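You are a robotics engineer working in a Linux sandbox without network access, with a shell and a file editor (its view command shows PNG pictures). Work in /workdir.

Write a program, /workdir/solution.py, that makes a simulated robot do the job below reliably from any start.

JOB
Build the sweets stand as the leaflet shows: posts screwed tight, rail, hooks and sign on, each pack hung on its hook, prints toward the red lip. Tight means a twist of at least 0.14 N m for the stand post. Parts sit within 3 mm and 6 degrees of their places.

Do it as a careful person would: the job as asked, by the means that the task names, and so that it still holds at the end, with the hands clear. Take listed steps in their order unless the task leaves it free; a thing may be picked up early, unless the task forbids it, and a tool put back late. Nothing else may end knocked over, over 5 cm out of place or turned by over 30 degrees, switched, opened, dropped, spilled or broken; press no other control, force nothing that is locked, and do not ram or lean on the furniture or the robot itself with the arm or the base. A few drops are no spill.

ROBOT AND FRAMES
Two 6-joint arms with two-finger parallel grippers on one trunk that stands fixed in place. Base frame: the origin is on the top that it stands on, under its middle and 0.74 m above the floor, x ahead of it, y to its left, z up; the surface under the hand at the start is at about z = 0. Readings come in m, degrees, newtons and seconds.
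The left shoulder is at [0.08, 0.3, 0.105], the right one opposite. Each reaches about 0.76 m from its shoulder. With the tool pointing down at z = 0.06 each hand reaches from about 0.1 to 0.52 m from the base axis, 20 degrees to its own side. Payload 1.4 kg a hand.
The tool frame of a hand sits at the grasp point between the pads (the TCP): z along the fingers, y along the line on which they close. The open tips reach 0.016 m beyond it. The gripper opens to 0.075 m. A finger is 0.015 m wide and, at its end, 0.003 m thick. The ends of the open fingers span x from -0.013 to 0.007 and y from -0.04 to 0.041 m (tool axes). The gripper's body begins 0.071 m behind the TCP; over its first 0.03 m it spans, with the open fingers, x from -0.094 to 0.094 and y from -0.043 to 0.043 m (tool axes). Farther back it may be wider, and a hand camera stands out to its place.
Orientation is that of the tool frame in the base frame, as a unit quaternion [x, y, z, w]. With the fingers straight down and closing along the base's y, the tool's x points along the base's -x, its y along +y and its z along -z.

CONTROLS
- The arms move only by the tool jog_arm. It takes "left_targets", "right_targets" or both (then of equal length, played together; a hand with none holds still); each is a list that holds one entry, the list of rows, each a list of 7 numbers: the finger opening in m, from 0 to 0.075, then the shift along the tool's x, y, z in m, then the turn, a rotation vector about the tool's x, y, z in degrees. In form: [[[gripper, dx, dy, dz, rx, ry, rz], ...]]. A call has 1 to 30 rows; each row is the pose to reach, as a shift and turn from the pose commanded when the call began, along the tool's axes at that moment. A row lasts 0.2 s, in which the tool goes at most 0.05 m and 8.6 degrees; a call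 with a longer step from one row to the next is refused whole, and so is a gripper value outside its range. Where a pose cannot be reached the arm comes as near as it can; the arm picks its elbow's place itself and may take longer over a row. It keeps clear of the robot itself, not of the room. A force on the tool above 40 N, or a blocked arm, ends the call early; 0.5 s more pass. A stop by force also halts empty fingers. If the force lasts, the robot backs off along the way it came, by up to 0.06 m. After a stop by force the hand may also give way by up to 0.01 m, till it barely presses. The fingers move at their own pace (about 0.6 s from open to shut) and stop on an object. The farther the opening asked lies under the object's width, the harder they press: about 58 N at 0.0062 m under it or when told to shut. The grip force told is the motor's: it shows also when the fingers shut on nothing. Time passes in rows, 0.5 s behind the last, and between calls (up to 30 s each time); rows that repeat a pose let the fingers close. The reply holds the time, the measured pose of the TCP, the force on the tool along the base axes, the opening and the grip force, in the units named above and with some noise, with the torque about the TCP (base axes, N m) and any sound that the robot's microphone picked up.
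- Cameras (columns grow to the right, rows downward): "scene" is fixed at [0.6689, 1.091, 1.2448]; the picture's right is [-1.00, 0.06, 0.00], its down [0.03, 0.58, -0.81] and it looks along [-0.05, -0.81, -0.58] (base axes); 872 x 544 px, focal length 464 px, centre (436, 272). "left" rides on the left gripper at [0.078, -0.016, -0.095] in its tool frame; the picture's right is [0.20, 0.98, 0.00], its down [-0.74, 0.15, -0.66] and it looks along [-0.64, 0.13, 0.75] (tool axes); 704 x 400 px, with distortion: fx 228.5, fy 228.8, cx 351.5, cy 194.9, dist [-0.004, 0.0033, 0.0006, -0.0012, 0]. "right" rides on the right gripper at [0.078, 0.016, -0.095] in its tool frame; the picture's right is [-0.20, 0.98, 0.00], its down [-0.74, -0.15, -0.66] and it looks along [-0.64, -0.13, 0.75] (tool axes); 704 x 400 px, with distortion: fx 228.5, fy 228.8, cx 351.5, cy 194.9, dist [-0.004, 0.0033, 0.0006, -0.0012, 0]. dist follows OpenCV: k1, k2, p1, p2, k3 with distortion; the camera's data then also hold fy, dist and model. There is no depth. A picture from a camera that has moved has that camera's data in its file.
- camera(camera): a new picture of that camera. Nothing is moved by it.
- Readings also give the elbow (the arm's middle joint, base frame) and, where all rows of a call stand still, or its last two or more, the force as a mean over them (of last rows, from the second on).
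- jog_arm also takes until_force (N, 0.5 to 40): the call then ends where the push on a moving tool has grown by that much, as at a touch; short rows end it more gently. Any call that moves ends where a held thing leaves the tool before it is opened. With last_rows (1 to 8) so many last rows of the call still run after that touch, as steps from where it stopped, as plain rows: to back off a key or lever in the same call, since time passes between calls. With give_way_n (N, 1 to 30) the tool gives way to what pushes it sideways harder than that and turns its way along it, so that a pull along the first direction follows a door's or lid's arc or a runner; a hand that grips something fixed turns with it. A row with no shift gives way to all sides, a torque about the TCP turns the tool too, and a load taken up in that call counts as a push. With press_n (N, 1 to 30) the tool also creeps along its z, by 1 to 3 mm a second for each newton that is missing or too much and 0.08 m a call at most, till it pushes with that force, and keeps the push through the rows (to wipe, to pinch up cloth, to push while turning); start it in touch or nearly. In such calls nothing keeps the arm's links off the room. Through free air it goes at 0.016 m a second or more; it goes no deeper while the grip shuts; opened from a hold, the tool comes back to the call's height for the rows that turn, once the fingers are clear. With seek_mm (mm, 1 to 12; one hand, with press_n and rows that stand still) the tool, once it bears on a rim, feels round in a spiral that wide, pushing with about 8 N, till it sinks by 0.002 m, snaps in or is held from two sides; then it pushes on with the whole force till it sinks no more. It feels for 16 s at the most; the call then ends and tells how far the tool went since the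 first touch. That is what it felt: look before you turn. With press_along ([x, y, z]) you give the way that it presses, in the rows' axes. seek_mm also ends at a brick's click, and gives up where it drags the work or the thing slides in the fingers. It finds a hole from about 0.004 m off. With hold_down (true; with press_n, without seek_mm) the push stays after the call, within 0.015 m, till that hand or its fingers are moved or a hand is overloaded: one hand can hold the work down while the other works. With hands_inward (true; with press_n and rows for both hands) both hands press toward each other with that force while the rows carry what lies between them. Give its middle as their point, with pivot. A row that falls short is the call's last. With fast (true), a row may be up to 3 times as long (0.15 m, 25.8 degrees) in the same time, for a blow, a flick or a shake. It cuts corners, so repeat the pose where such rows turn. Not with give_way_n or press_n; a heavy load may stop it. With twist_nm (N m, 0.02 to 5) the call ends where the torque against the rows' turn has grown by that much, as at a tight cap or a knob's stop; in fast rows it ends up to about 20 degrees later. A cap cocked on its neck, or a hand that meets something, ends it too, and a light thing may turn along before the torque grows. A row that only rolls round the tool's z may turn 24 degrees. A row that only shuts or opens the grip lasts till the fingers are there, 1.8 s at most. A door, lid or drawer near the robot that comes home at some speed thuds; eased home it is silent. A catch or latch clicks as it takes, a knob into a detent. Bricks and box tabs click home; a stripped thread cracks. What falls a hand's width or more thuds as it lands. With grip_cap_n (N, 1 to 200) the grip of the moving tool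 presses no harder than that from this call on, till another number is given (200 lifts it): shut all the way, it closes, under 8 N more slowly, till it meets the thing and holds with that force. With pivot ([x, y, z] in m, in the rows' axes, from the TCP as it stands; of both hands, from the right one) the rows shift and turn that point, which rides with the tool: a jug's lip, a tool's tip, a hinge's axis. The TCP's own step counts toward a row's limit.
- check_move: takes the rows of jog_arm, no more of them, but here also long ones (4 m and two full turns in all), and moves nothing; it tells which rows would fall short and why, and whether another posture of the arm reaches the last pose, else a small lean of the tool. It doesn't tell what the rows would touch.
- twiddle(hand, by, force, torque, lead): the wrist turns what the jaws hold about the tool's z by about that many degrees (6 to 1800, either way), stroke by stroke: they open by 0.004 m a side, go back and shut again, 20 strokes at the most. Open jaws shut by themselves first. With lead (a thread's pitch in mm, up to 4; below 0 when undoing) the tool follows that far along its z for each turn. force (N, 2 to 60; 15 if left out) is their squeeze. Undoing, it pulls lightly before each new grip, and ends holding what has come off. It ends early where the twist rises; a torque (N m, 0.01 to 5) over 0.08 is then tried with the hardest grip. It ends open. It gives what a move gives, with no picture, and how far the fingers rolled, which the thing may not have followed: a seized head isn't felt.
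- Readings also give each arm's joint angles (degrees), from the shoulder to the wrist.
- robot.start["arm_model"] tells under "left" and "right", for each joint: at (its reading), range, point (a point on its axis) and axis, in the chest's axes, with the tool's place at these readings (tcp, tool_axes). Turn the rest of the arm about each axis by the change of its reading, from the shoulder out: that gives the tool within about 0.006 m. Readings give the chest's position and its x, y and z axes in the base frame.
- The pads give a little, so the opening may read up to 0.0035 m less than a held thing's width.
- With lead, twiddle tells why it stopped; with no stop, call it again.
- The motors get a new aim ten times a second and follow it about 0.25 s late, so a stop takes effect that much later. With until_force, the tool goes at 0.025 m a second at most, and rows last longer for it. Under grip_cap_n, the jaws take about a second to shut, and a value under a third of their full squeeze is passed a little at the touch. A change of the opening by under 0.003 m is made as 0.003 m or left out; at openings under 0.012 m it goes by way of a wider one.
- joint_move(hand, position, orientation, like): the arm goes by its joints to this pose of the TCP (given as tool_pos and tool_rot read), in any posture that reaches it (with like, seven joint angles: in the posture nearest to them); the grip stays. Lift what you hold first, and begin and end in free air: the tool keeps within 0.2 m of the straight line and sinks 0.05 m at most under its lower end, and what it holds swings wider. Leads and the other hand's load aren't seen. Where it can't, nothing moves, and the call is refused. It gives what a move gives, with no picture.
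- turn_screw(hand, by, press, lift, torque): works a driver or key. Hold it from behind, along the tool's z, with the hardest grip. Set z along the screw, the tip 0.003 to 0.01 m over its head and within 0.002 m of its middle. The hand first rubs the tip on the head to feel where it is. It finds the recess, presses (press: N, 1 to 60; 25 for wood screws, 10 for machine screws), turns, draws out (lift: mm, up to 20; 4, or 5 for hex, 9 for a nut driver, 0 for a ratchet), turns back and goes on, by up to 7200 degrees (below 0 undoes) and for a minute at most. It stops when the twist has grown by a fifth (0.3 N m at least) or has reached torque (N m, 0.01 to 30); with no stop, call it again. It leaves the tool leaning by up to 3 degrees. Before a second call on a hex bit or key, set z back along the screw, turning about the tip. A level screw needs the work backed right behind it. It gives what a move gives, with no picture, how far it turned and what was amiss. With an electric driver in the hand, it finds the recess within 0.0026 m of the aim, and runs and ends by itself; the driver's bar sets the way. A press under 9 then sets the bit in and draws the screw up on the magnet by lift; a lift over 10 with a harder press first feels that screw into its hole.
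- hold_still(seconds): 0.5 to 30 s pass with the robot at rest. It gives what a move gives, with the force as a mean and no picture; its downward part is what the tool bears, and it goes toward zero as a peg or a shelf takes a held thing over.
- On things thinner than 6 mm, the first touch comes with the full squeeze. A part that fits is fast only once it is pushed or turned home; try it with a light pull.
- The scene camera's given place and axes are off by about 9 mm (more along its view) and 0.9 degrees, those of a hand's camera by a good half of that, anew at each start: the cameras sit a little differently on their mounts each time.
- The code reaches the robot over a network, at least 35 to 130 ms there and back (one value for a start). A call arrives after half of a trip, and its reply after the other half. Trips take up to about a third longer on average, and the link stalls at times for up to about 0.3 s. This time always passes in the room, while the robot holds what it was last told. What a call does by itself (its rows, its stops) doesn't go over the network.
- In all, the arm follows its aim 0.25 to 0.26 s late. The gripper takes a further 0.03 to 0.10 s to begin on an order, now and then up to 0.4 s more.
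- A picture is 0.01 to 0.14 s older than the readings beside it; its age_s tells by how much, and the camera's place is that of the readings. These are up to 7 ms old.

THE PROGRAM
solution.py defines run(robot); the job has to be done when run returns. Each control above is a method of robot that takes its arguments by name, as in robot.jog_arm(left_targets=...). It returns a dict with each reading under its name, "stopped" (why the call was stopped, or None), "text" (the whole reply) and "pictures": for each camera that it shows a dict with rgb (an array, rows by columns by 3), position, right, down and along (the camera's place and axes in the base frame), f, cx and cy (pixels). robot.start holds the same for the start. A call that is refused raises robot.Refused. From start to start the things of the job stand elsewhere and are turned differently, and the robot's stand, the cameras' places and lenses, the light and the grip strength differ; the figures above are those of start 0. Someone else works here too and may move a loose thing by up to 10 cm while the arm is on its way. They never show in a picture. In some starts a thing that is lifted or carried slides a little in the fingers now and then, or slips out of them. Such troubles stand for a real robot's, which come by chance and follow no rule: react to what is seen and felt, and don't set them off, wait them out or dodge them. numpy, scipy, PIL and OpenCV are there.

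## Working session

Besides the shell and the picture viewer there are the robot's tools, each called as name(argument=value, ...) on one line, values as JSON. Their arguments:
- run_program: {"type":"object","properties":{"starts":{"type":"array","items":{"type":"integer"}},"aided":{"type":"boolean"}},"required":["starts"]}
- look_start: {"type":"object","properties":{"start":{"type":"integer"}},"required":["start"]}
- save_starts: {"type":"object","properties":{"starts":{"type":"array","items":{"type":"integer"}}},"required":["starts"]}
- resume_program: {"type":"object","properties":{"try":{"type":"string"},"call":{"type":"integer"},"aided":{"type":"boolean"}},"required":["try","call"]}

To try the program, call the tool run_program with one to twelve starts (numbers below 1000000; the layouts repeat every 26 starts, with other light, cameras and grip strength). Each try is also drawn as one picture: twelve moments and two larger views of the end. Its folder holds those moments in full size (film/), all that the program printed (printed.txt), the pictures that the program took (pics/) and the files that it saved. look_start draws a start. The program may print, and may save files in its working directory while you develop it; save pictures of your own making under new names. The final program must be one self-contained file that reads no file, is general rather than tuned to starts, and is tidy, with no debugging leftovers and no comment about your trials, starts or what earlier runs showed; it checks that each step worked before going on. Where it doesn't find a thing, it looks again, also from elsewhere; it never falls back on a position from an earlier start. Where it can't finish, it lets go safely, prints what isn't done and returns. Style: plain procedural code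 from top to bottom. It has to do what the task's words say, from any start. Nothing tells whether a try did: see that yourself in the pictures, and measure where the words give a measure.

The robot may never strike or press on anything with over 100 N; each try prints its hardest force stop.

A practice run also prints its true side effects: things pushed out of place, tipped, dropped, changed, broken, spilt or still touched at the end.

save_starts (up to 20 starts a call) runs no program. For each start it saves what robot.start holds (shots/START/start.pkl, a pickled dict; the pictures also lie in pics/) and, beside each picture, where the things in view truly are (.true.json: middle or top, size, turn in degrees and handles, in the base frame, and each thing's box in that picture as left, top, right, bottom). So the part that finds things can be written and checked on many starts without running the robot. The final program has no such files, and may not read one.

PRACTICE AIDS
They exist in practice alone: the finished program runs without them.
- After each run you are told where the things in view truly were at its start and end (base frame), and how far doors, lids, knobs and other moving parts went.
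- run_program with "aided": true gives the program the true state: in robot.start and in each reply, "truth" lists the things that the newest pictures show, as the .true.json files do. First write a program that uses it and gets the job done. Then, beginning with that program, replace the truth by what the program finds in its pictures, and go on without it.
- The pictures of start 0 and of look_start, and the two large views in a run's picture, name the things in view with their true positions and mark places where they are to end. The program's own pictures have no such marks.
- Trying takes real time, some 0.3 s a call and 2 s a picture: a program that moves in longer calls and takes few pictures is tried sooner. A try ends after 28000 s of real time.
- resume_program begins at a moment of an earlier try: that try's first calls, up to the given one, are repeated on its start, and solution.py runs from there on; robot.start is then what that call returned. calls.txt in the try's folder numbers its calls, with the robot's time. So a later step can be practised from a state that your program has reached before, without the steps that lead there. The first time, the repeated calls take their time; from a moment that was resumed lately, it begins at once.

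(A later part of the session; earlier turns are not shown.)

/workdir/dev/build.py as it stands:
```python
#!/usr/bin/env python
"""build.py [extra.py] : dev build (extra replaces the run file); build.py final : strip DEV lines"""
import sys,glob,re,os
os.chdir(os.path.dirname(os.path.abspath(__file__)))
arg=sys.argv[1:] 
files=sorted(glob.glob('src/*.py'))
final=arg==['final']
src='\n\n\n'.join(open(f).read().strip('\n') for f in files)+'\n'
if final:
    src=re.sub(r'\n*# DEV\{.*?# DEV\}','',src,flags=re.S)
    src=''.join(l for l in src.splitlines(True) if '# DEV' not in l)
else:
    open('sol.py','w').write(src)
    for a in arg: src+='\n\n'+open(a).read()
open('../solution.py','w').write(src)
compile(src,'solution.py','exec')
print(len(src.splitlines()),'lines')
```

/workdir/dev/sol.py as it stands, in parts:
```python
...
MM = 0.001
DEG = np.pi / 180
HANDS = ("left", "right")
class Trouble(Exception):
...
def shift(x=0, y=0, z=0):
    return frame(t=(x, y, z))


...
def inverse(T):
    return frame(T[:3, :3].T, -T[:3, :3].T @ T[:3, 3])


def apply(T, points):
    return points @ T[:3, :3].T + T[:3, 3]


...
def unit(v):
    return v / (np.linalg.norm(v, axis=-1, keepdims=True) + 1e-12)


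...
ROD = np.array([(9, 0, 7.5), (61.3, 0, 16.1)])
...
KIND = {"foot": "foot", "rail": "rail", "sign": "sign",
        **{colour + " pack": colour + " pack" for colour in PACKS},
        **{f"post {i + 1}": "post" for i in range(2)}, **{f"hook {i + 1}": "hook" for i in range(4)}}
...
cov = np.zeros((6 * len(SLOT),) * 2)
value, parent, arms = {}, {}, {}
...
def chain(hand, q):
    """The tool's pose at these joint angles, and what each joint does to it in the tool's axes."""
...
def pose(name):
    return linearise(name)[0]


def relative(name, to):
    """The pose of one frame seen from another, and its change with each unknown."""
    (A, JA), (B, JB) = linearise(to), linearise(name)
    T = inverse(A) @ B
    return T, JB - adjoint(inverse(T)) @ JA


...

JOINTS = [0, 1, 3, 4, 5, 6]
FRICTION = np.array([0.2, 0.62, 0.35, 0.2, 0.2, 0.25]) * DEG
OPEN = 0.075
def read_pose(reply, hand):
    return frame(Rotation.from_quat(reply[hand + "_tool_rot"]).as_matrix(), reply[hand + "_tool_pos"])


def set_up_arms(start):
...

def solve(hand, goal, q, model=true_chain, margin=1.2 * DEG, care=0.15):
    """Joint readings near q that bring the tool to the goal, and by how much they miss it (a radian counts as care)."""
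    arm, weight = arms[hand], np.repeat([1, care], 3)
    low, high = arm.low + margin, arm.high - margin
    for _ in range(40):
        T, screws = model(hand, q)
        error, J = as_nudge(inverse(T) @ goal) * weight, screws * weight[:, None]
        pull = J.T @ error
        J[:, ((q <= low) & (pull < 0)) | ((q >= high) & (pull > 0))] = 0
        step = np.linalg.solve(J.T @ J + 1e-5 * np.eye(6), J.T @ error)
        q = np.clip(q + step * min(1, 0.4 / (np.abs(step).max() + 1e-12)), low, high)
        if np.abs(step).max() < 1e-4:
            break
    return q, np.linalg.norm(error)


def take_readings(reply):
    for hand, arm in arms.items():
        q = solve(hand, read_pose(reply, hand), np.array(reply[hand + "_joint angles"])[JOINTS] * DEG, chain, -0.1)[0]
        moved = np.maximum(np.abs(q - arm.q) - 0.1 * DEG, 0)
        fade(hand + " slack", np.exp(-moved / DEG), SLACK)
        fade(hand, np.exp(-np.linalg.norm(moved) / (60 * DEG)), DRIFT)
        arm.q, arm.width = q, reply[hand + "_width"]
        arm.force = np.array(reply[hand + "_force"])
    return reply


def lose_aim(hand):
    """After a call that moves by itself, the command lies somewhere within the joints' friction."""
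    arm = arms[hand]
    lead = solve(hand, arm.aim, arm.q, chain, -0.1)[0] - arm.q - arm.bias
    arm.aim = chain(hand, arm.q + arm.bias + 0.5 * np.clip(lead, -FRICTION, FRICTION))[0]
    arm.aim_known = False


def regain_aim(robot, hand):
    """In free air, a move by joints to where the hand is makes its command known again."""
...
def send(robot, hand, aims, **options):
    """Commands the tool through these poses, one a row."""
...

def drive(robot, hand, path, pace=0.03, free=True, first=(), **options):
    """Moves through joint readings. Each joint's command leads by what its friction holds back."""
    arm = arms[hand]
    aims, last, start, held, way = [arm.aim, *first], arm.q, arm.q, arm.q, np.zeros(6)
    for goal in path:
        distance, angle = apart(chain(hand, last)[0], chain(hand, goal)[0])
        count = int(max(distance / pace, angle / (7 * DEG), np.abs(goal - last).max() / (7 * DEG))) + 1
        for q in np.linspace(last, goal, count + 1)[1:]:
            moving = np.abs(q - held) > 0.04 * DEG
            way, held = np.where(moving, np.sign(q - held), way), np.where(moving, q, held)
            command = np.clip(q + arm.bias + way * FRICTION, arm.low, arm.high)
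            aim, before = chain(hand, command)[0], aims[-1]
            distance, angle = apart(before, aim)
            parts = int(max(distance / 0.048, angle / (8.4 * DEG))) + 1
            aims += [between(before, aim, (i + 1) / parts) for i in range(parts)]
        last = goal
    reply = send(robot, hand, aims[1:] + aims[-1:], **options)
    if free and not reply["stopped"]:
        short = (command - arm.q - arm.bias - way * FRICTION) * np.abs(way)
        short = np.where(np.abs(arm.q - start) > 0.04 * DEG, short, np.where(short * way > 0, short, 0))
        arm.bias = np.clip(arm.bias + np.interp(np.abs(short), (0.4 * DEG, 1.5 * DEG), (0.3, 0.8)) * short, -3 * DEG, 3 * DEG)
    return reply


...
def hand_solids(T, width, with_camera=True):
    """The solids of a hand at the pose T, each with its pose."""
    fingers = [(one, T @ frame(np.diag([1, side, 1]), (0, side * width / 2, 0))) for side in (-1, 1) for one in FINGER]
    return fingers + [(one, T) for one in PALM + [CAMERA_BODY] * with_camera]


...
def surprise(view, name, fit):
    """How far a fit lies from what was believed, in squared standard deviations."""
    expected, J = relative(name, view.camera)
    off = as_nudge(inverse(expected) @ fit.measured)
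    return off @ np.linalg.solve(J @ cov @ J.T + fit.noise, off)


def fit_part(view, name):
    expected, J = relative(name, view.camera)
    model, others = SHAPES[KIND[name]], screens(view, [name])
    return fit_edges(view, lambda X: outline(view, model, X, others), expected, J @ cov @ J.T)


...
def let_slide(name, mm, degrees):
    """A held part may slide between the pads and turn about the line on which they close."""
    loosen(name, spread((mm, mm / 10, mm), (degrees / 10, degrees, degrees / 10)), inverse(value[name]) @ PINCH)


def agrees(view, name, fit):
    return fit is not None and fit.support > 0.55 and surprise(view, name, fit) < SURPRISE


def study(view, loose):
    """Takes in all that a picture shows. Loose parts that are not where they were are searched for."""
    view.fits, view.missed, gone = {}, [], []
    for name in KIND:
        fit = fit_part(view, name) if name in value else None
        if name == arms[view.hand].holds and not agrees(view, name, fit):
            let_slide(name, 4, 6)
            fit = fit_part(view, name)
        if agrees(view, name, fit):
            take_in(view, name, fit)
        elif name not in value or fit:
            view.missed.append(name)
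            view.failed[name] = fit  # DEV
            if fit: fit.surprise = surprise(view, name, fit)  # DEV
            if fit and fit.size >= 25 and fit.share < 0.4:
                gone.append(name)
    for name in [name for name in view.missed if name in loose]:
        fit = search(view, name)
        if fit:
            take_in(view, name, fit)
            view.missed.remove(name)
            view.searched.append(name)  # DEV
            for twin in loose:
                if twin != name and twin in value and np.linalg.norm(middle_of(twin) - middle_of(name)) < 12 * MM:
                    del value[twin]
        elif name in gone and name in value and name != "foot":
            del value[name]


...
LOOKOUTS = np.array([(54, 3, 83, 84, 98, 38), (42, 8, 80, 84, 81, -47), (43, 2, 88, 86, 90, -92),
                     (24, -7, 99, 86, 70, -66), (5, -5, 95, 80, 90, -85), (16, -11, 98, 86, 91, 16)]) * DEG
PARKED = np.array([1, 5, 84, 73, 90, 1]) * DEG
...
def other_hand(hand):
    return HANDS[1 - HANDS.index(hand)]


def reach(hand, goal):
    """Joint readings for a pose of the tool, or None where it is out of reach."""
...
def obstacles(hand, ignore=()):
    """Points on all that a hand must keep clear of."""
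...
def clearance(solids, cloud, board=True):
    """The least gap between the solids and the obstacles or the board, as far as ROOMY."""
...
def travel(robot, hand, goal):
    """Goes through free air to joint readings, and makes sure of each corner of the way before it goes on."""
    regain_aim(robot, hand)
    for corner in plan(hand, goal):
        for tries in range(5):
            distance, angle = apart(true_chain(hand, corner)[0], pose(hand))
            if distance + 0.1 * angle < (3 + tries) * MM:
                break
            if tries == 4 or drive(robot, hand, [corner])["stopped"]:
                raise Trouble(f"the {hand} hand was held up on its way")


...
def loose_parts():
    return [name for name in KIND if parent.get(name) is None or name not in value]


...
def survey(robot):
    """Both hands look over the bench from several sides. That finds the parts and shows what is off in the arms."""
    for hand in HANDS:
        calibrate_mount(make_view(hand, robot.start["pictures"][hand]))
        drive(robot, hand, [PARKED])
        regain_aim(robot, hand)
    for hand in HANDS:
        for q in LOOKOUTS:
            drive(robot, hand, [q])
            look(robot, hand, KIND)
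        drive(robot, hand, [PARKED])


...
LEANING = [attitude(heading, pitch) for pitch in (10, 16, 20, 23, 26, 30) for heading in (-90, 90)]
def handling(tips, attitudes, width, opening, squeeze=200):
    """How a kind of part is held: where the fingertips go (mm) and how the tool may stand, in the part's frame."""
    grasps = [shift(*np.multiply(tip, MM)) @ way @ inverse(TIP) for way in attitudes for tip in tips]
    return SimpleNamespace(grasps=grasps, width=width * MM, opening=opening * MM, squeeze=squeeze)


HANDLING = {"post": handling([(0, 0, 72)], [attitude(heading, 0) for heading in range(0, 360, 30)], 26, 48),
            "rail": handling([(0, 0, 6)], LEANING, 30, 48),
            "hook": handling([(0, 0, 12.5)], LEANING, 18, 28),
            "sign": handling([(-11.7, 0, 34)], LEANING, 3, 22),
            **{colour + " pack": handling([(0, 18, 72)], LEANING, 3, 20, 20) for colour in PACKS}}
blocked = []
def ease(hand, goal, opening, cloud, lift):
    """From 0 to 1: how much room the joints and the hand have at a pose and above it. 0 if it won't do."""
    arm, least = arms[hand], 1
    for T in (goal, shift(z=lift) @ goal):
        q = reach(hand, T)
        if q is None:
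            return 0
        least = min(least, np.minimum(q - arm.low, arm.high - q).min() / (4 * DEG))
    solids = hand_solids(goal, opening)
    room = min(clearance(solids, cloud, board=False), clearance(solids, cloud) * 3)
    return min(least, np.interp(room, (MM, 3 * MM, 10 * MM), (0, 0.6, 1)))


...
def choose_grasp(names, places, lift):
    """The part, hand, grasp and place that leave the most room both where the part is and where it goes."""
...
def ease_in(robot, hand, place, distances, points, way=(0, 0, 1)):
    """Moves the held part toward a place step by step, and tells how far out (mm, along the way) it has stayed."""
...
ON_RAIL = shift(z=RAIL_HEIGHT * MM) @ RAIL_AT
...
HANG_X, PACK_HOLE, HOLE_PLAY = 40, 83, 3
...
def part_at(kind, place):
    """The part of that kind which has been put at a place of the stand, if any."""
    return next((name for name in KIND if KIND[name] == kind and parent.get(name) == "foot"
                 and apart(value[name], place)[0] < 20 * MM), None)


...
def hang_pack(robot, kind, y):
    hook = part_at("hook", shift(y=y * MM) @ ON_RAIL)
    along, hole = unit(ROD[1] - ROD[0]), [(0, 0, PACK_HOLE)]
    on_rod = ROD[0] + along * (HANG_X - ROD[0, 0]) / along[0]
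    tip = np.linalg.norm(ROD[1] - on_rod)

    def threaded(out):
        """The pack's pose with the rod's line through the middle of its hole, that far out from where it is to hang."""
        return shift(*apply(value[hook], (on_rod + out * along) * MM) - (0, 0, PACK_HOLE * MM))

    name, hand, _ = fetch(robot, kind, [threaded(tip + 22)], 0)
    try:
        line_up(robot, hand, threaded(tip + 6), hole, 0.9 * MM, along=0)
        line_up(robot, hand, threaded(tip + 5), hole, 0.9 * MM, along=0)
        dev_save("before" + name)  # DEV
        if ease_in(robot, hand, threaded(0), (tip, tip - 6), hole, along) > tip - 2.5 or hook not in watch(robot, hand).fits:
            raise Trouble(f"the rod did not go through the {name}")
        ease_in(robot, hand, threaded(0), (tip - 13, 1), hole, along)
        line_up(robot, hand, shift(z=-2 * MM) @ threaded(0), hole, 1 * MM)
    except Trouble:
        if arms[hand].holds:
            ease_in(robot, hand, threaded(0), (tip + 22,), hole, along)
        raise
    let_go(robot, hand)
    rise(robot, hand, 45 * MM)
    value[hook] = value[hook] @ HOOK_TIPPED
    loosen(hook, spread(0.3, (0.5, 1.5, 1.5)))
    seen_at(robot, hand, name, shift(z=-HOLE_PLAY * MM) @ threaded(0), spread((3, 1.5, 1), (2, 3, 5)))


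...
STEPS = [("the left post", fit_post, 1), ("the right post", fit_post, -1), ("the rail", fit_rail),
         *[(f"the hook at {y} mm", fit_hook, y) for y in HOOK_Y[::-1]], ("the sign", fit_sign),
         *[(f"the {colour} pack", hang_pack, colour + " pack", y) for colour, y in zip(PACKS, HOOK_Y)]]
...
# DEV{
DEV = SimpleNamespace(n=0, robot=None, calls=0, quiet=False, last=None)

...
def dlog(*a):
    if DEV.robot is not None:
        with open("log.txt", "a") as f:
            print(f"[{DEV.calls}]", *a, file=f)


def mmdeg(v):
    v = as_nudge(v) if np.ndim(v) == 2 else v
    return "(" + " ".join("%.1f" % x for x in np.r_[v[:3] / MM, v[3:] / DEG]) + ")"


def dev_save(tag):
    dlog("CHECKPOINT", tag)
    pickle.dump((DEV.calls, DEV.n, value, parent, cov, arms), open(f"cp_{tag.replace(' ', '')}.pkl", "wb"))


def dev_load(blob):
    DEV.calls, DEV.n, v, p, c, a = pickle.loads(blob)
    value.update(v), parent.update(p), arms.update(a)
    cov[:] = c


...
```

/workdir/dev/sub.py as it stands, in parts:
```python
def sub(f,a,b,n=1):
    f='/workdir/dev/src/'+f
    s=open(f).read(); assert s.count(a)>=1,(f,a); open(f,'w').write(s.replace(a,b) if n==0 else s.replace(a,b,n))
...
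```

```bash
cd /workdir/dev; cat > t1.py <<'E'
import pickle, numpy as np
np.set_printoptions(linewidth=200, suppress=True, precision=2)
D=np.pi/180
for s in (2,3):
    d=pickle.load(open(f'/workdir/runs/033_start{s}/data.pkl','rb'))
    for p in range(3):
        e=d[36*p:36*p+36]
        B=np.array([x[1] for x in e])/D; C=np.array([x[2] for x in e])/D; Q=np.array([x[3] for x in e])/D; n=np.array([x[4] for x in e])
        print('start',s,'posture',(e[0][0]/D).round())
        for j in range(6):
            lag=C[:,j]-Q[:,j]; sg=np.sign(C[:,j]-B[:,j]); mv=np.abs(Q[:,j]-B[:,j])>0.1
            up=mv&(Q[:,j]>B[:,j]); dn=mv&(Q[:,j]<B[:,j])
            print(' j',j,'up lag %.2f+-%.2f (%d)  down %.2f+-%.2f (%d)'%(lag[up].mean(),lag[up].std(),up.sum(),lag[dn].mean(),lag[dn].std(),dn.sum()), ' still lag range %.2f %.2f'%(lag[~mv].min(initial=0),lag[~mv].max(initial=0)))
        if s==2 and p==0:
            for b,c,q,k in zip(B,C,Q,n): print(k,(c-b)[1:4],(q-b)[1:4],(c-q)[1:4])
E
python t1.py
```

```text
start 2 posture [ 62.  37.  36.  78.  81. -27.]
 j 0 up lag 0.09+-0.10 (17)  down -0.16+-0.11 (15)  still lag range -0.09 0.21
 j 1 up lag 0.47+-0.48 (18)  down -0.38+-0.30 (14)  still lag range -0.01 1.04
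 j 2 up lag -0.48+-0.56 (16)  down -0.13+-0.71 (16)  still lag range -1.84 0.10
 j 3 up lag 0.23+-0.41 (16)  down -0.01+-0.40 (18)  still lag range -1.32 0.20
 j 4 up lag 0.05+-0.17 (15)  down -0.20+-0.19 (14)  still lag range -0.35 0.37
 j 5 up lag 0.22+-0.14 (11)  down -0.21+-0.15 (13)  still lag range -0.41 0.19
5 [0.78 0.56 0.61] [0.2  0.72 0.56] [ 0.58 -0.16  0.06]
2 [-1.21 -0.22 -0.13] [-1.03  0.16 -0.31] [-0.19 -0.38  0.18]
2 [-0.03 -0.04 -0.92] [ 0.22 -0.44 -0.33] [-0.25  0.41 -0.6 ]
5 [-0.07  0.23 -0.5 ] [-0.15  0.27 -0.28] [ 0.09 -0.04 -0.22]
2 [-0.18  0.07  0.87] [ 0.13 -0.03  0.95] [-0.3   0.1  -0.08]
2 [1.67 0.02 0.02] [ 1.01  0.5  -0.16] [ 0.66 -0.48  0.18]
5 [-1.43 -1.76 -0.75] [-1.1   0.08 -1.41] [-0.33 -1.84  0.66]
2 [ 1.67 -2.01  1.68] [ 0.21 -0.64  0.81] [ 1.46 -1.37  0.86]
2 [ 1.48  0.2  -0.43] [ 0.86  0.58 -0.56] [ 0.62 -0.39  0.12]
5 [-0.99 -0.43  1.02] [-0.14 -0.13  0.64] [-0.85 -0.31  0.38]
2 [ 0.55 -0.51 -0.16] [ 0.07 -0.15 -0.25] [ 0.49 -0.36  0.09]
2 [ 0.67 -0.16  0.71] [0.08 0.61 0.32] [ 0.59 -0.77  0.39]
5 [ 0.4  -2.26 -0.53] [ 0.35 -2.07 -0.28] [ 0.04 -0.19 -0.25]
2 [-1.74 -0.17  0.68] [-0.87 -0.56  1.  ] [-0.87  0.39 -0.32]
2 [-0.61  0.46 -1.39] [-0.58  0.84 -1.33] [-0.02 -0.38 -0.06]
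5 [1.62 0.65 1.07] [0.61 1.94 0.33] [ 1.02 -1.29  0.74]
2 [ 1.03 -2.1   0.98] [-0.01 -0.77  0.23] [ 1.04 -1.33  0.75]
2 [ 0.97 -0.44 -0.56] [ 0.1   0.98 -1.18] [ 0.87 -1.42  0.63]
5 [ 0.87 -1.06  1.55] [ 0.43 -0.77  1.43] [ 0.44 -0.29  0.11]
2 [-1.25 -0.76  0.26] [-0.87 -0.13  0.06] [-0.38 -0.63  0.2 ]
2 [ 1.12 -0.48 -0.95] [ 0.19 -0.   -0.99] [ 0.93 -0.48  0.04]
5 [ 1.3  -1.34  1.16] [ 0.49 -0.8   0.93] [ 0.8  -0.54  0.24]
2 [-1.21 -0.83 -0.82] [-0.4  -0.4  -0.57] [-0.81 -0.43 -0.25]
2 [-0.9  -0.4   0.97] [-0.62  0.72  0.12] [-0.28 -1.12  0.85]
5 [ 0.13  0.33 -0.02] [ 0.16 -0.2   0.13] [-0.03  0.52 -0.14]
2 [ 1.37  0.14 -0.33] [ 0.75  0.57 -0.38] [ 0.62 -0.43  0.05]
2 [ 1.   -1.24  0.77] [ 0.55 -1.33  0.68] [0.45 0.09 0.09]
5 [ 0.03 -0.27 -0.7 ] [ 0.04  0.49 -0.85] [-0.01 -0.76  0.16]
2 [-1.31  0.35  0.99] [-0.8   0.88  0.54] [-0.51 -0.53  0.44]
2 [ 0.77 -1.32 -0.54] [ 0.25 -0.99 -0.42] [ 0.52 -0.33 -0.13]
5 [-0.96 -0.33 -0.11] [-0.43  0.09 -0.15] [-0.53 -0.42  0.04]
2 [-0.63  0.34  0.1 ] [-0.18  0.23  0.34] [-0.45  0.11 -0.24]
2 [1.13 0.58 0.89] [ 0.71 -0.19  1.33] [ 0.42  0.76 -0.45]
5 [ 0.67 -0.7  -1.42] [ 1.01 -2.19 -0.1 ] [-0.34  1.49 -1.32]
2 [-0.42  1.49 -1.38] [-0.28  0.49 -0.27] [-0.14  0.99 -1.11]
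2 [-0.31  1.17 -0.34] [-0.25  1.81 -0.66] [-0.06 -0.64  0.33]
start 2 posture [ 62.  28.  45.  80.  82. -28.]
 j 0 up lag 0.15+-0.15 (13)  down -0.19+-0.11 (10)  still lag range -0.17 0.19
 j 1 up lag 0.62+-0.43 (15)  down -0.41+-0.51 (16)  still lag range -0.54 0.67
 j 2 up lag -0.51+-0.53 (16)  down -0.37+-0.32 (18)  still lag range -1.59 0.00
 j 3 up lag 0.16+-0.23 (17)  down 0.18+-0.37 (15)  still lag range -0.30 0.49
 j 4 up lag 0.13+-0.22 (12)  down -0.16+-0.16 (16)  still lag range -0.44 0.21
 j 5 up lag 0.14+-0.14 (12)  down -0.15+-0.17 (15)  still lag range -0.29 0.24
start 2 posture [ 55.   2.  80.  80.  82. -34.]
 j 0 up lag 0.16+-0.16 (12)  down -0.08+-0.20 (12)  still lag range -0.14 0.19
 j 1 up lag 0.41+-0.20 (13)  down -0.68+-0.20 (14)  still lag range -0.70 0.66
 j 2 up lag 0.31+-0.28 (14)  down -0.18+-0.24 (11)  still lag range -0.41 0.70
 j 3 up lag 0.12+-0.17 (16)  down -0.31+-0.16 (11)  still lag range -0.59 0.18
 j 4 up lag 0.23+-0.17 (12)  down -0.20+-0.16 (15)  still lag range -0.36 0.18
 j 5 up lag 0.20+-0.14 (16)  down -0.05+-0.16 (11)  still lag range -0.15 0.32
start 3 posture [ 61.  39.  32.  81.  81. -28.]
 j 0 up lag 0.20+-0.14 (17)  down -0.17+-0.14 (15)  still lag range -0.13 0.27
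 j 1 up lag 0.28+-0.75 (20)  down -0.24+-0.52 (12)  still lag range -0.50 0.75
 j 2 up lag -0.95+-0.65 (18)  down 0.48+-1.04 (17)  still lag range 0.00 0.08
 j 3 up lag -0.22+-0.74 (17)  down 0.18+-0.46 (18)  still lag range -0.23 0.00
 j 4 up lag 0.18+-0.19 (15)  down -0.21+-0.17 (13)  still lag range -0.17 0.36
 j 5 up lag 0.25+-0.11 (10)  down -0.13+-0.11 (13)  still lag range -0.28 0.54
start 3 posture [ 61.  28.  46.  80.  81. -28.]
 j 0 up lag 0.17+-0.12 (13)  down -0.20+-0.14 (13)  still lag range -0.31 0.06
 j 1 up lag 0.29+-0.39 (13)  down -0.48+-0.51 (16)  still lag range -1.25 0.84
 j 2 up lag 0.09+-0.64 (15)  down 0.14+-0.45 (16)  still lag range -1.22 0.30
 j 3 up lag -0.11+-0.34 (14)  down -0.10+-0.40 (14)  still lag range -0.57 0.53
 j 4 up lag 0.19+-0.23 (9)  down -0.25+-0.21 (14)  still lag range -0.42 0.51
 j 5 up lag 0.23+-0.12 (13)  down -0.17+-0.15 (10)  still lag range -0.28 0.40
start 3 posture [ 56.   2.  80.  80.  83. -34.]
 j 0 up lag 0.13+-0.11 (13)  down -0.15+-0.20 (14)  still lag range -0.12 0.27
 j 1 up lag 0.32+-0.25 (12)  down -0.54+-0.19 (14)  still lag range -0.61 0.76
 j 2 up lag 0.22+-0.28 (18)  down -0.33+-0.29 (12)  still lag range -0.54 0.69
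 j 3 up lag 0.08+-0.24 (16)  down -0.27+-0.22 (14)  still lag range -0.09 0.21
 j 4 up lag 0.24+-0.17 (14)  down -0.21+-0.13 (15)  still lag range -0.40 0.62
 j 5 up lag 0.16+-0.18 (18)  down -0.08+-0.18 (10)  still lag range -0.13 0.16
```

```bash
cd /workdir/dev; cat > t1.py <<'E'
import pickle, numpy as np, sol
from sol import *
np.set_printoptions(linewidth=200, suppress=True, precision=2)
D=np.pi/180
dev_load(open('/workdir/runs/031_start2/cp_step1.pkl','rb').read())
for s in (2,3):
    d=pickle.load(open(f'/workdir/runs/033_start{s}/data.pkl','rb'))
    for p in range(3):
        e=d[36*p:36*p+36]
        B=np.array([x[1] for x in e]); C=np.array([x[2] for x in e]); Q=np.array([x[3] for x in e]); n=np.array([x[4] for x in e])
        T,S=chain('right',e[0][0]); S=np.r_[T[:3,:3]@S[:3],T[:3,:3]@S[3:]*0.1]
        u,sv,vt=np.linalg.svd(S)
        v=vt[-1]*np.sign(vt[-1][2])
        fr=np.sign(Q-B)*np.clip(np.abs(Q-B)/(0.3*D),0,1)*np.array([.16,.5,.27,.2,.2,.2])*D
        lag=(C-Q-fr)
        E=lag@S.T*1000
        r=lag@v/D; step=np.r_[0,np.diff(C,axis=0)@v/D]; cq=(C-B)@v/D
        print(s,p,'sv',sv,'v',v); print('  cart std',E.std(0),'lag along v: std %.2f'%r.std(),'corr with step %.2f, with c-b %.2f, autocorr %.2f'%(np.corrcoef(r,step)[0,1],np.corrcoef(r,cq)[0,1],np.corrcoef(r[1:],r[:-1])[0,1]), 'n=5 std %.2f'%r[n==5].std())
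        X=np.c_[(C-C.mean(0))/D,np.ones(36)]
        co,res,*_=np.linalg.lstsq(X,r,rcond=None); print('  regress on command',co,'rest %.2f'%np.sqrt(res[0]/29))
E
python t1.py
```

```text
2 0 sv [0.57 0.52 0.29 0.11 0.07 0.02] v [ 0.   -0.4   0.76 -0.51  0.    0.01]
  cart std [0.83 0.84 2.85 0.58 0.43 0.27] lag along v: std 0.94 corr with step -0.02, with c-b 0.25, autocorr 0.31 n=5 std 1.06
  regress on command [-0.19 -0.07  0.15 -0.47  0.23 -0.23 -0.36] rest 1.00
2 1 sv [0.54 0.48 0.3  0.11 0.07 0.02] v [ 0.   -0.41  0.74 -0.54  0.    0.02]
  cart std [0.92 0.89 2.12 0.55 0.39 0.24] lag along v: std 0.74 corr with step -0.14, with c-b -0.11, autocorr -0.13 n=5 std 0.74
  regress on command [-0.23 -0.29 -0.3   0.33  0.45  0.06 -0.45] rest 0.71
2 2 sv [0.43 0.36 0.3  0.12 0.07 0.05] v [ 0.03 -0.48  0.64 -0.59  0.05  0.06]
  cart std [0.67 0.92 1.41 0.48 0.43 0.21] lag along v: std 0.34 corr with step 0.23, with c-b 0.27, autocorr 0.16 n=5 std 0.28
  regress on command [-0.07 -0.12 -0.09 -0.15  0.13  0.14  0.13] rest 0.33
3 0 sv [0.57 0.52 0.29 0.11 0.07 0.01] v [ 0.   -0.4   0.77 -0.49  0.    0.01]
  cart std [0.97 1.04 2.47 0.56 0.45 0.26] lag along v: std 1.60 corr with step 0.10, with c-b 0.04, autocorr -0.04 n=5 std 1.41
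  regress on command [-0.69 -0.16 -0.01 -0.3   0.54  0.24 -0.19] rest 1.72
3 1 sv [0.54 0.48 0.3  0.11 0.07 0.02] v [ 0.   -0.41  0.74 -0.54  0.    0.02]
  cart std [0.87 1.17 2.45 0.61 0.51 0.31] lag along v: std 0.85 corr with step -0.04, with c-b 0.17, autocorr 0.32 n=5 std 0.57
  regress on command [ 0.15 -0.32 -0.3   0.18  0.37 -0.2   0.13] rest 0.85
3 2 sv [0.43 0.36 0.3  0.12 0.07 0.05] v [ 0.03 -0.48  0.64 -0.59  0.05  0.06]
  cart std [0.7  0.97 1.5  0.54 0.37 0.23] lag along v: std 0.37 corr with step 0.30, with c-b 0.22, autocorr -0.11 n=5 std 0.44
  regress on command [-0.22 -0.08  0.09 -0.16 -0.15 -0.09  0.08] rest 0.37
```

```bash
cd /workdir/dev; cat > e1.py <<'E'
def run(robot):
    set_up_arms(robot.start)
    for hand in HANDS:
        drive(robot, hand, [PARKED])
        regain_aim(robot, hand)
    rng = np.random.default_rng(1)
    data = []
    hand = "right"
    q0 = np.array([61.3, 38, 33.2, 80, 81.4, -27.7]) * DEG
    drive(robot, hand, [q0])
    arms[hand].aim_known = False
    regain_aim(robot, hand)
    a = arms[hand]
    q0 = a.q.copy()
    for i in range(60):
        if i < 12:
            aim, c = a.aim, q0
        else:
            c = q0 + rng.choice([-1, 1], 6) * (FRICTION + rng.uniform(0, 0.5, 6) * DEG)
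            aim = chain(hand, c)[0]
        r = send(robot, hand, [aim] * 2)
        data.append((c, a.q.copy(), np.array(r["right_joint angles"]), np.array(r["right_tool_pos"]), np.array(r["right_tool_rot"]), np.array(r["right_elbow"])))
    pickle.dump(data, open("data.pkl", "wb"))
    print(r["text"])
    print(r["right_joint angles"], r["right_tool_pos"], r["right_tool_rot"], r["right_elbow"])
E
./build.py e1.py
```

```text
1645 lines
```

run_program(starts=[2], aided=true)

```text
start 2: the program ran to its end; ended at 71 s after 66 calls; force stops 0; side effects: none; picture: runs/034_start2/film.png
truly, at the start (base frame, m): hook rail middle [0.325, -0.034, 0.016], turned 89.0 degrees; header sign middle [0.4, -0.034, 0.037], turned 91.0 degrees; display hook middle [0.362, 0.211, 0.028], turned 90.0 degrees; haw flakes pack middle [0.27, -0.279, 0.056], turned 94.0 degrees; display hook middle [0.362, 0.266, 0.028], turned 90.0 degrees; mint drops pack middle [0.355, -0.369, 0.056], turned 87.0 degrees; ginger candy pack middle [0.27, -0.369, 0.056], turned 92.0 degrees; display hook middle [0.277, 0.266, 0.028], turned 90.0 degrees; plum candy pack middle [0.355, -0.279, 0.056], turned 85.0 degrees; stand post middle [0.17, -0.279, 0.072], turned 89.0 degrees; stand post middle [0.17, 0.211, 0.072], turned 90.0 degrees; hook block middle [0.293, 0.238, 0.017], turned 90.0 degrees; spice box middle [0.355, 0.517, 0.035], turned 87.0 degrees; sesame paste jar middle [0.235, 0.52, 0.033], turned 94.0 degrees; sweets stand board middle [0.285, -0.034, 0.004], turned 90.0 degrees; stand foot middle [0.225, -0.034, 0.019], turned 90.0 degrees
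truly, at the end (base frame, m): hook rail middle [0.325, -0.034, 0.016], turned 89.0 degrees; header sign middle [0.4, -0.034, 0.037], turned 91.0 degrees; display hook middle [0.362, 0.211, 0.028], turned 90.0 degrees; haw flakes pack middle [0.27, -0.279, 0.056], turned 94.0 degrees; display hook middle [0.362, 0.266, 0.028], turned 90.0 degrees; mint drops pack middle [0.355, -0.369, 0.056], turned 87.0 degrees; display hook middle [0.277, 0.211, 0.028], turned 90.0 degrees; ginger candy pack middle [0.27, -0.369, 0.056], turned 92.0 degrees; display hook middle [0.277, 0.266, 0.028], turned 90.0 degrees; plum candy pack middle [0.355, -0.279, 0.056], turned 85.0 degrees; stand post middle [0.17, -0.279, 0.072], turned 89.0 degrees; stand post middle [0.17, 0.211, 0.072], turned 90.0 degrees; hook block middle [0.293, 0.238, 0.017], turned 90.0 degrees; stand foot middle [0.225, -0.034, 0.019], turned 90.0 degrees; sweets stand board middle [0.285, -0.034, 0.004], turned 90.0 degrees; spice box middle [0.355, 0.517, 0.035], turned 87.0 degrees
time: 71.4
left_tool_pos: [0.3791, 0.294, 0.1902]
left_tool_rot: [-0.001, 0.988, -0.002, 0.154]
left_force: [-0.7, 0.3, -0.3]
left_wrist_torque: [0.0, -0.02, -0.01]
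left_width: 0.0749
left_finger_force: 0.0
left_joint angles: [1.0, 5.3, 0.0, 83.7, 73.4, 90.2, 1.1]
left_elbow: [0.104, 0.2992, 0.3679]
right_tool_pos: [0.2787, 0.1217, 0.218]
right_tool_rot: [0.692, -0.672, -0.145, -0.219]
right_force: [-1.7, -2.2, -0.8]
right_wrist_torque: [-0.02, -0.03, 0.0]
right_width: 0.0749
right_finger_force: 0.1
right_joint angles: [62.0, 35.6, 0.0, 37.7, 77.4, 81.3, -27.4]
right_elbow: [0.1411, -0.1471, 0.32]
right joints allow a turn about the tool's z of: [150.0, -90.0]
chest position: [0.0002, 0.0001, 0.1051]
chest axes: [[1.0, 0.0, 0.0], [0.0, 1.0, 0.0], [0.0, 0.0, 1.0]]
[62.0, 35.6, 0.0, 37.7, 77.4, 81.3, -27.4] [0.2787, 0.1217, 0.218] [0.692, -0.672, -0.145, -0.219] [0.1411, -0.1471, 0.32]
```

```bash
cd /workdir/dev; cat > t1.py <<'E'
import pickle, numpy as np, sol
from sol import *
np.set_printoptions(linewidth=200, suppress=True, precision=2)
d=pickle.load(open(f'/workdir/runs/034_start2/data.pkl','rb'))
for c,q,j,p,r,e in d[:26]: print(c[1:4]/DEG, q[1:4]/DEG, j, p*1000, r*1000, e*1000)
E
python t1.py
```

```text
[35.71 37.7  77.78] [35.7  37.78 77.72] [ 61.8  35.9   0.   37.4  77.9  81.7 -27.4] [280.3 119.9 216.3] [ 691. -675. -141. -216.] [ 142.9 -146.1  318.9]
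[35.71 37.7  77.78] [35.7  37.78 77.72] [ 61.8  35.9   0.   37.4  77.9  81.7 -27.4] [280.3 119.9 216.3] [ 691. -675. -141. -216.] [ 142.9 -146.1  318.9]
[35.71 37.7  77.78] [35.7  37.78 77.72] [ 61.8  35.9   0.   37.4  77.9  81.7 -27.4] [280.3 119.9 216.3] [ 691. -675. -141. -216.] [ 142.9 -146.1  318.9]
[35.71 37.7  77.78] [35.7  37.78 77.72] [ 61.8  35.9   0.   37.4  77.9  81.7 -27.4] [280.3 119.9 216.3] [ 691. -675. -141. -216.] [ 142.9 -146.1  318.9]
[35.71 37.7  77.78] [35.7  37.78 77.72] [ 61.8  35.9   0.   37.4  77.9  81.7 -27.4] [280.3 119.9 216.3] [ 691. -675. -141. -216.] [ 142.9 -146.1  318.9]
[35.71 37.7  77.78] [35.7  37.78 77.72] [ 61.8  35.9   0.   37.4  77.9  81.7 -27.4] [280.3 119.9 216.3] [ 691. -675. -141. -216.] [ 142.9 -146.1  318.9]
[35.71 37.7  77.78] [35.7  37.78 77.72] [ 61.8  35.9   0.   37.4  77.9  81.7 -27.4] [280.3 119.9 216.3] [ 691. -675. -141. -216.] [ 142.9 -146.1  318.9]
[35.71 37.7  77.78] [35.7  37.78 77.72] [ 61.8  35.9   0.   37.4  77.9  81.7 -27.4] [280.3 119.9 216.3] [ 691. -675. -141. -216.] [ 142.9 -146.1  318.9]
[35.71 37.7  77.78] [35.7  37.78 77.72] [ 61.8  35.9   0.   37.4  77.9  81.7 -27.4] [280.3 119.9 216.3] [ 691. -675. -141. -216.] [ 142.9 -146.1  318.9]
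[35.71 37.7  77.78] [35.7  37.78 77.72] [ 61.8  35.9   0.   37.4  77.9  81.7 -27.4] [280.3 119.9 216.3] [ 691. -675. -141. -216.] [ 142.9 -146.1  318.9]
[35.71 37.7  77.78] [35.7  37.78 77.72] [ 61.8  35.9   0.   37.4  77.9  81.7 -27.4] [280.3 119.9 216.3] [ 691. -675. -141. -216.] [ 142.9 -146.1  318.9]
[35.71 37.7  77.78] [35.7  37.78 77.72] [ 61.8  35.9   0.   37.4  77.9  81.7 -27.4] [280.3 119.9 216.3] [ 691. -675. -141. -216.] [ 142.9 -146.1  318.9]
[36.49 38.26 78.39] [35.85 38.55 78.12] [ 61.3  35.9   0.   38.4  78.1  81.2 -27.6] [282.1 115.9 210.5] [ 691. -679. -140. -205.] [ 144.2 -147.1  319.1]
[34.7  38.2  78.21] [35.81 37.28 78.78] [ 61.5  35.8   0.   37.4  78.7  81.8 -27. ] [281.4 115.6 216.4] [ 688. -681. -138. -211.] [ 143.1 -147.   319.1]
[34.85 38.54 77.1 ] [35.24 38.47 77.55] [ 62.   35.3   0.   38.4  77.6  81.3 -26.9] [277.2 119.7 216.5] [ 690. -676. -144. -214.] [ 141.  -148.   320.9]
[35.03 38.36 77.19] [35.3  38.56 77.38] [ 62.1  35.3   0.   38.5  77.3  81.3 -26.9] [276.5 120.7 215.8] [ 690. -676. -144. -214.] [ 141. -147.  320.]
[34.77 38.48 78.28] [34.88 39.72 77.48] [ 61.8  34.8   0.   39.8  77.4  81.9 -27.9] [279.6 115.7 212.9] [ 694. -675. -136. -210.] [ 140.9 -149.   322. ]
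[36.74 38.39 78.37] [35.4  39.87 77.78] [ 62.   35.5   0.   39.6  77.9  82.  -26.9] [276.9 116.1 207.6] [ 691. -681. -135. -201.] [ 140.9 -147.   320.1]
[34.65 37.11 77.44] [35.14 37.21 77.65] [ 61.1  35.    0.   37.4  77.5  81.6 -26.9] [284.8 117.5 223.8] [ 683. -679. -143. -226.] [ 143.  -149.8  320.9]
[36.65 36.95 78.46] [35.6  37.49 78.29] [ 61.4  35.6   0.   37.5  78.2  81.8 -27.8] [283.3 116.3 217.8] [ 692. -675. -138. -216.] [ 143.1 -148.2  319.7]
[36.67 38.51 77.17] [35.91 38.78 77.46] [ 61.5  36.1   0.   38.5  77.6  82.1 -27.3] [283.8 117.5 209.7] [ 689. -681. -134. -210.] [ 143.9 -146.   318. ]
[35.06 38.46 78.06] [35.86 38.77 78.03] [ 61.2  36.    0.   38.4  78.2  82.  -27.4] [284.5 114.5 209.4] [ 689. -682. -133. -206.] [ 143.9 -146.8  319. ]
[36.46 38.26 77.53] [36.   38.6  77.59] [ 61.5  36.1   0.   38.4  77.7  82.2 -27.7] [284.  117.6 209.8] [ 692. -678. -134. -210.] [ 144.  -146.1  317.8]
[36.65 38.46 78.15] [35.96 38.82 78.07] [ 61.2  36.3   0.   38.3  78.4  81.4 -27.7] [282.6 115.5 208.3] [ 691. -680. -137. -203.] [ 145.1 -146.   318. ]
[36.46 36.97 77.23] [36.51 36.99 77.67] [ 61.9  36.6   0.   36.8  77.7  81.4 -27.8] [281.1 123.2 214. ] [ 694. -672. -142. -216.] [ 144.  -144.1  316.9]
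[34.67 36.99 78.16] [34.66 38.37 77.47] [ 61.5  34.8   0.   38.2  77.5  81.9 -27.8] [282.4 116.6 221.8] [ 691. -673. -140. -223.] [ 140.9 -150.   322.1]
```

```bash
cd /workdir/dev
cat > p.py <<'E'
from sub import *
sub('40_arms.py','''def solve(hand, goal, q, model=true_chain, margin=1.2 * DEG, care=0.15):
    """Joint readings near q that bring the tool to the goal, and by how much they miss it (a radian counts as care)."""
    arm, weight = arms[hand], np.repeat([1, care], 3)
    low, high = arm.low + margin, arm.high - margin
''','''def usable_range(hand):
    """The joints stop at true angles a little beyond their range, and a nearly straight elbow is hard to steer."""
    arm, zero = arms[hand], value[hand + " zero"]
    low, high = arm.low + np.maximum(-zero - 2 * DEG, 0), arm.high - np.maximum(zero - 2 * DEG, 0)
    low[ELBOW] = 27 * DEG
    return low, high


def as_read(hand, T, q):
    """The joint readings near q that go with a pose as it is read."""
    return solve(hand, T, q, chain, margin=-np.inf)[0]


def solve(hand, goal, q, model=true_chain, margin=1.2 * DEG, care=0.15):
    """Joint readings near q that bring the tool to the goal, and by how much they miss it (a radian counts as care)."""
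    weight, (low, high) = np.repeat([1, care], 3), usable_range(hand)
    low, high = low + margin, high - margin
''')
sub('40_arms.py','JOINTS = [0, 1, 3, 4, 5, 6]\n','JOINTS, ELBOW = [0, 1, 3, 4, 5, 6], 2\n')
sub('40_arms.py','q = solve(hand, read_pose(reply, hand), np.array(reply[hand + "_joint angles"])[JOINTS] * DEG, chain, -0.1)[0]','q = as_read(hand, read_pose(reply, hand), np.array(reply[hand + "_joint angles"])[JOINTS] * DEG)')
sub('40_arms.py','lead = solve(hand, arm.aim, arm.q, chain, -0.1)[0] - arm.q - arm.bias','lead = as_read(hand, arm.aim, arm.q) - arm.q - arm.bias')
sub('40_arms.py','''def drive(robot''','''def telling_part(hand, step):
    """A step of the joints without the part of it that hardly moves the tool."""
    J = chain(hand, arms[hand].q)[1] * np.repeat([1, 0.1], 3)[:, None]
    return np.linalg.solve(J.T @ J + 0.04 ** 2 * np.eye(6), J.T @ J @ step)


def drive(robot''')
sub('40_arms.py','''        short = np.where(np.abs(arm.q - start) > 0.04 * DEG, short, np.where(short * way > 0, short, 0))
''','''        short = telling_part(hand, np.where((np.abs(arm.q - start) > 0.04 * DEG) | (short * way > 0), short, 0))
''')
sub('40_arms.py','''    reply = send(robot, hand, aims[1:] + aims[-1:], **options)
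''','''    reply = send(robot, hand, aims[1:] + aims[-1:], **options)
    DEV.moves.append((DEV.calls, hand, start, last, command, way, arm.bias, arm.q, free, arm.holds, len(aims), reply["stopped"]))  # DEV
''')
sub('90_dev.py','quiet=False, last=None','moves=[], last=None')
sub('90_dev.py','''    dlog("CHECKPOINT", tag)
''','''    dlog("CHECKPOINT", tag)
    pickle.dump(DEV.moves, open("moves.pkl", "wb"))
''')
sub('70_handling.py','''    arm, least = arms[hand], 1
    for T in (goal, shift(z=lift) @ goal):
        q = reach(hand, T)
        if q is None:
            return 0
        least = min(least, np.minimum(q - arm.low, arm.high - q).min() / (4 * DEG))
''','''    (low, high), least = usable_range(hand), 1
    for T in (shift(z=lift) @ goal, goal):
        q = reach(hand, T)
        if q is None:
            return 0
        least = min(least, np.minimum(q - low, high - q).min() / (4 * DEG))
    least = min(least, np.interp(q[ELBOW], (30 * DEG, 60 * DEG), (0.5, 1)))
''')
sub('70_handling.py','handling([(0, 18, 72)], LEANING','handling([(0, 20.5, 74)], LEANING')
sub('60_moves.py','''        for q in LOOKOUTS:
            drive(robot, hand, [q])''','''        for q in LOOKOUTS:
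            drive(robot, hand, [np.minimum(q, usable_range(hand)[1] - 2 * DEG)])''')
sub('60_moves.py','''            if distance + 0.1 * angle < (3 + tries) * MM:''','''            if distance + 0.1 * angle < (3 + 2 * tries) * MM:''')
sub('50_vision.py','''def study(view, loose):''','''def fit_held(view, name):
    """Fits a held part where it was and where it may have slid to, and keeps the account that suits the picture."""
    steady, before = fit_part(view, name), cov.copy()
    unmoved = agrees(view, name, steady) and surprise(view, name, steady) < 12
    let_slide(name, 5, 7)
    slid = fit_part(view, name)
    if agrees(view, name, slid) and not (unmoved and steady.support + steady.share > slid.support + slid.share - 0.1):
        dlog("SLID", name, steady and (steady.support, steady.share), slid.support, slid.share, mmdeg(inverse(relative(name, view.camera)[0]) @ slid.pose))  # DEV
        return slid
    cov[:] = before
    return steady


def study(view, loose):''')
sub('50_vision.py','''        fit = fit_part(view, name) if name in value else None
        if name == arms[view.hand].holds and not agrees(view, name, fit):
            let_slide(name, 4, 6)
            fit = fit_part(view, name)
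''','''        fit = (fit_held if name == arms[view.hand].holds else fit_part)(view, name) if name in value else None
''')
sub('80_job.py','ease_in(robot, hand, threaded(0), (tip, tip - 6), hole, along)','ease_in(robot, hand, threaded(0), (tip - 6,), hole, along)')
E
python p.py; ./build.py; cat > t1.py <<'E'
import sol, pickle, numpy as np
from sol import *
for run,steps in (('031_start2',(3,4,5,6,7,8,9,10,11)),('031_start3',(3,8))):
  for st in steps:
    value.clear(); parent.clear()
    dev_load(open(f'/workdir/runs/{run}/cp_step{st}.pkl','rb').read())
    lab,fn,*a=STEPS[st]
    if fn is fit_hook: kind,places,lift='hook',[shift(y=a[0]*MM)@ON_RAIL],30*MM
    elif fn is fit_sign: kind,places,lift='sign',[ON_RAIL],36*MM
    else:
        hook=part_at("hook", shift(y=a[1] * MM) @ ON_RAIL); along=unit(ROD[1]-ROD[0]); on_rod = ROD[0] + along * (HANG_X - ROD[0, 0]) / along[0]
        kind,places,lift=a[0],[shift(*apply(value[hook], (on_rod + 43.6 * along) * MM) - (0, 0, PACK_HOLE * MM))],0
    name,hand,grasp,place=choose_grasp([n for n in loose_parts() if KIND[n]==kind and n in value],places,lift)
    cl=obstacles(hand,[name,other_hand(hand)]); op=HANDLING[kind].opening
    print(run,lab,name,hand,'pitch %.0f'%(np.arccos(-grasp[2,2])/DEG),(reach(hand,pose(name)@grasp)/DEG).round(),(reach(hand,pose('foot')@place@grasp)/DEG).round(),
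      'room %.1f %.1f'%tuple(clearance(hand_solids(T,op),cl)/MM for T in (pose(name)@grasp,pose('foot')@place@grasp)))
E
python t1.py
```

```text
1650 lines
031_start2 the hook at -117 mm hook 1 left pitch 23 [  2. -22. 137.  59.  67. -91.] [ 75.  34.  51.  66.  84. -16.] room 17.4 6.9
031_start2 the hook at -39 mm hook 3 left pitch 16 [  7.  -2. 121.  54.  74. -85.] [ 72.  22.  68.  68.  85. -19.] room 17.9 6.9
031_start2 the hook at 39 mm hook 2 left pitch 26 [ 18. -23. 138.  51.  66. -72.] [ 65.  -4. 101.  53.  79. -25.] room 13.1 5.4
031_start2 the hook at 117 mm hook 4 left pitch 10 [ 23.   1. 117.  52.  82. -69.] [ 63.  -5.  99.  71.  85. -29.] room 28.6 6.9
031_start2 the sign sign right pitch 16 [ 38.  29.  81.  57.  76. -51.] [ 65.  -0.  91.  72.  81. -24.] room 30.0 22.8
031_start2 the purple pack purple pack right pitch 26 [ -0.   3. 107.  65.  63. -84.] [ 59.  29.  61.  65.  75. -28.] room 17.2 10.4
031_start2 the yellow pack yellow pack right pitch 10 [ -11.  -14.  122.   73.   79. -103.] [ 57.  28.  60.  80.  83. -32.] room 19.8 13.6
031_start2 the green pack green pack right pitch 10 [ -7.   5. 105.  69.  79. -95.] [ 50.  13.  82.  75.  82. -39.] room 30.0 13.8
031_start2 the red pack red pack right pitch 10 [ 15. -14. 122.  69.  79. -79.] [ 40.   1.  96.  75.  80. -49.] room 16.2 13.7
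031_start3 the hook at -117 mm hook 2 left pitch 26 [ -2. -14. 133.  64.  62. -95.] [ 69.  33.  56.  69.  78. -21.] room 17.2 6.2
031_start3 the purple pack purple pack right pitch 26 [  0.   4. 107.  66.  63. -86.] [ 59.  30.  60.  66.  75. -30.] room 17.2 10.5
```

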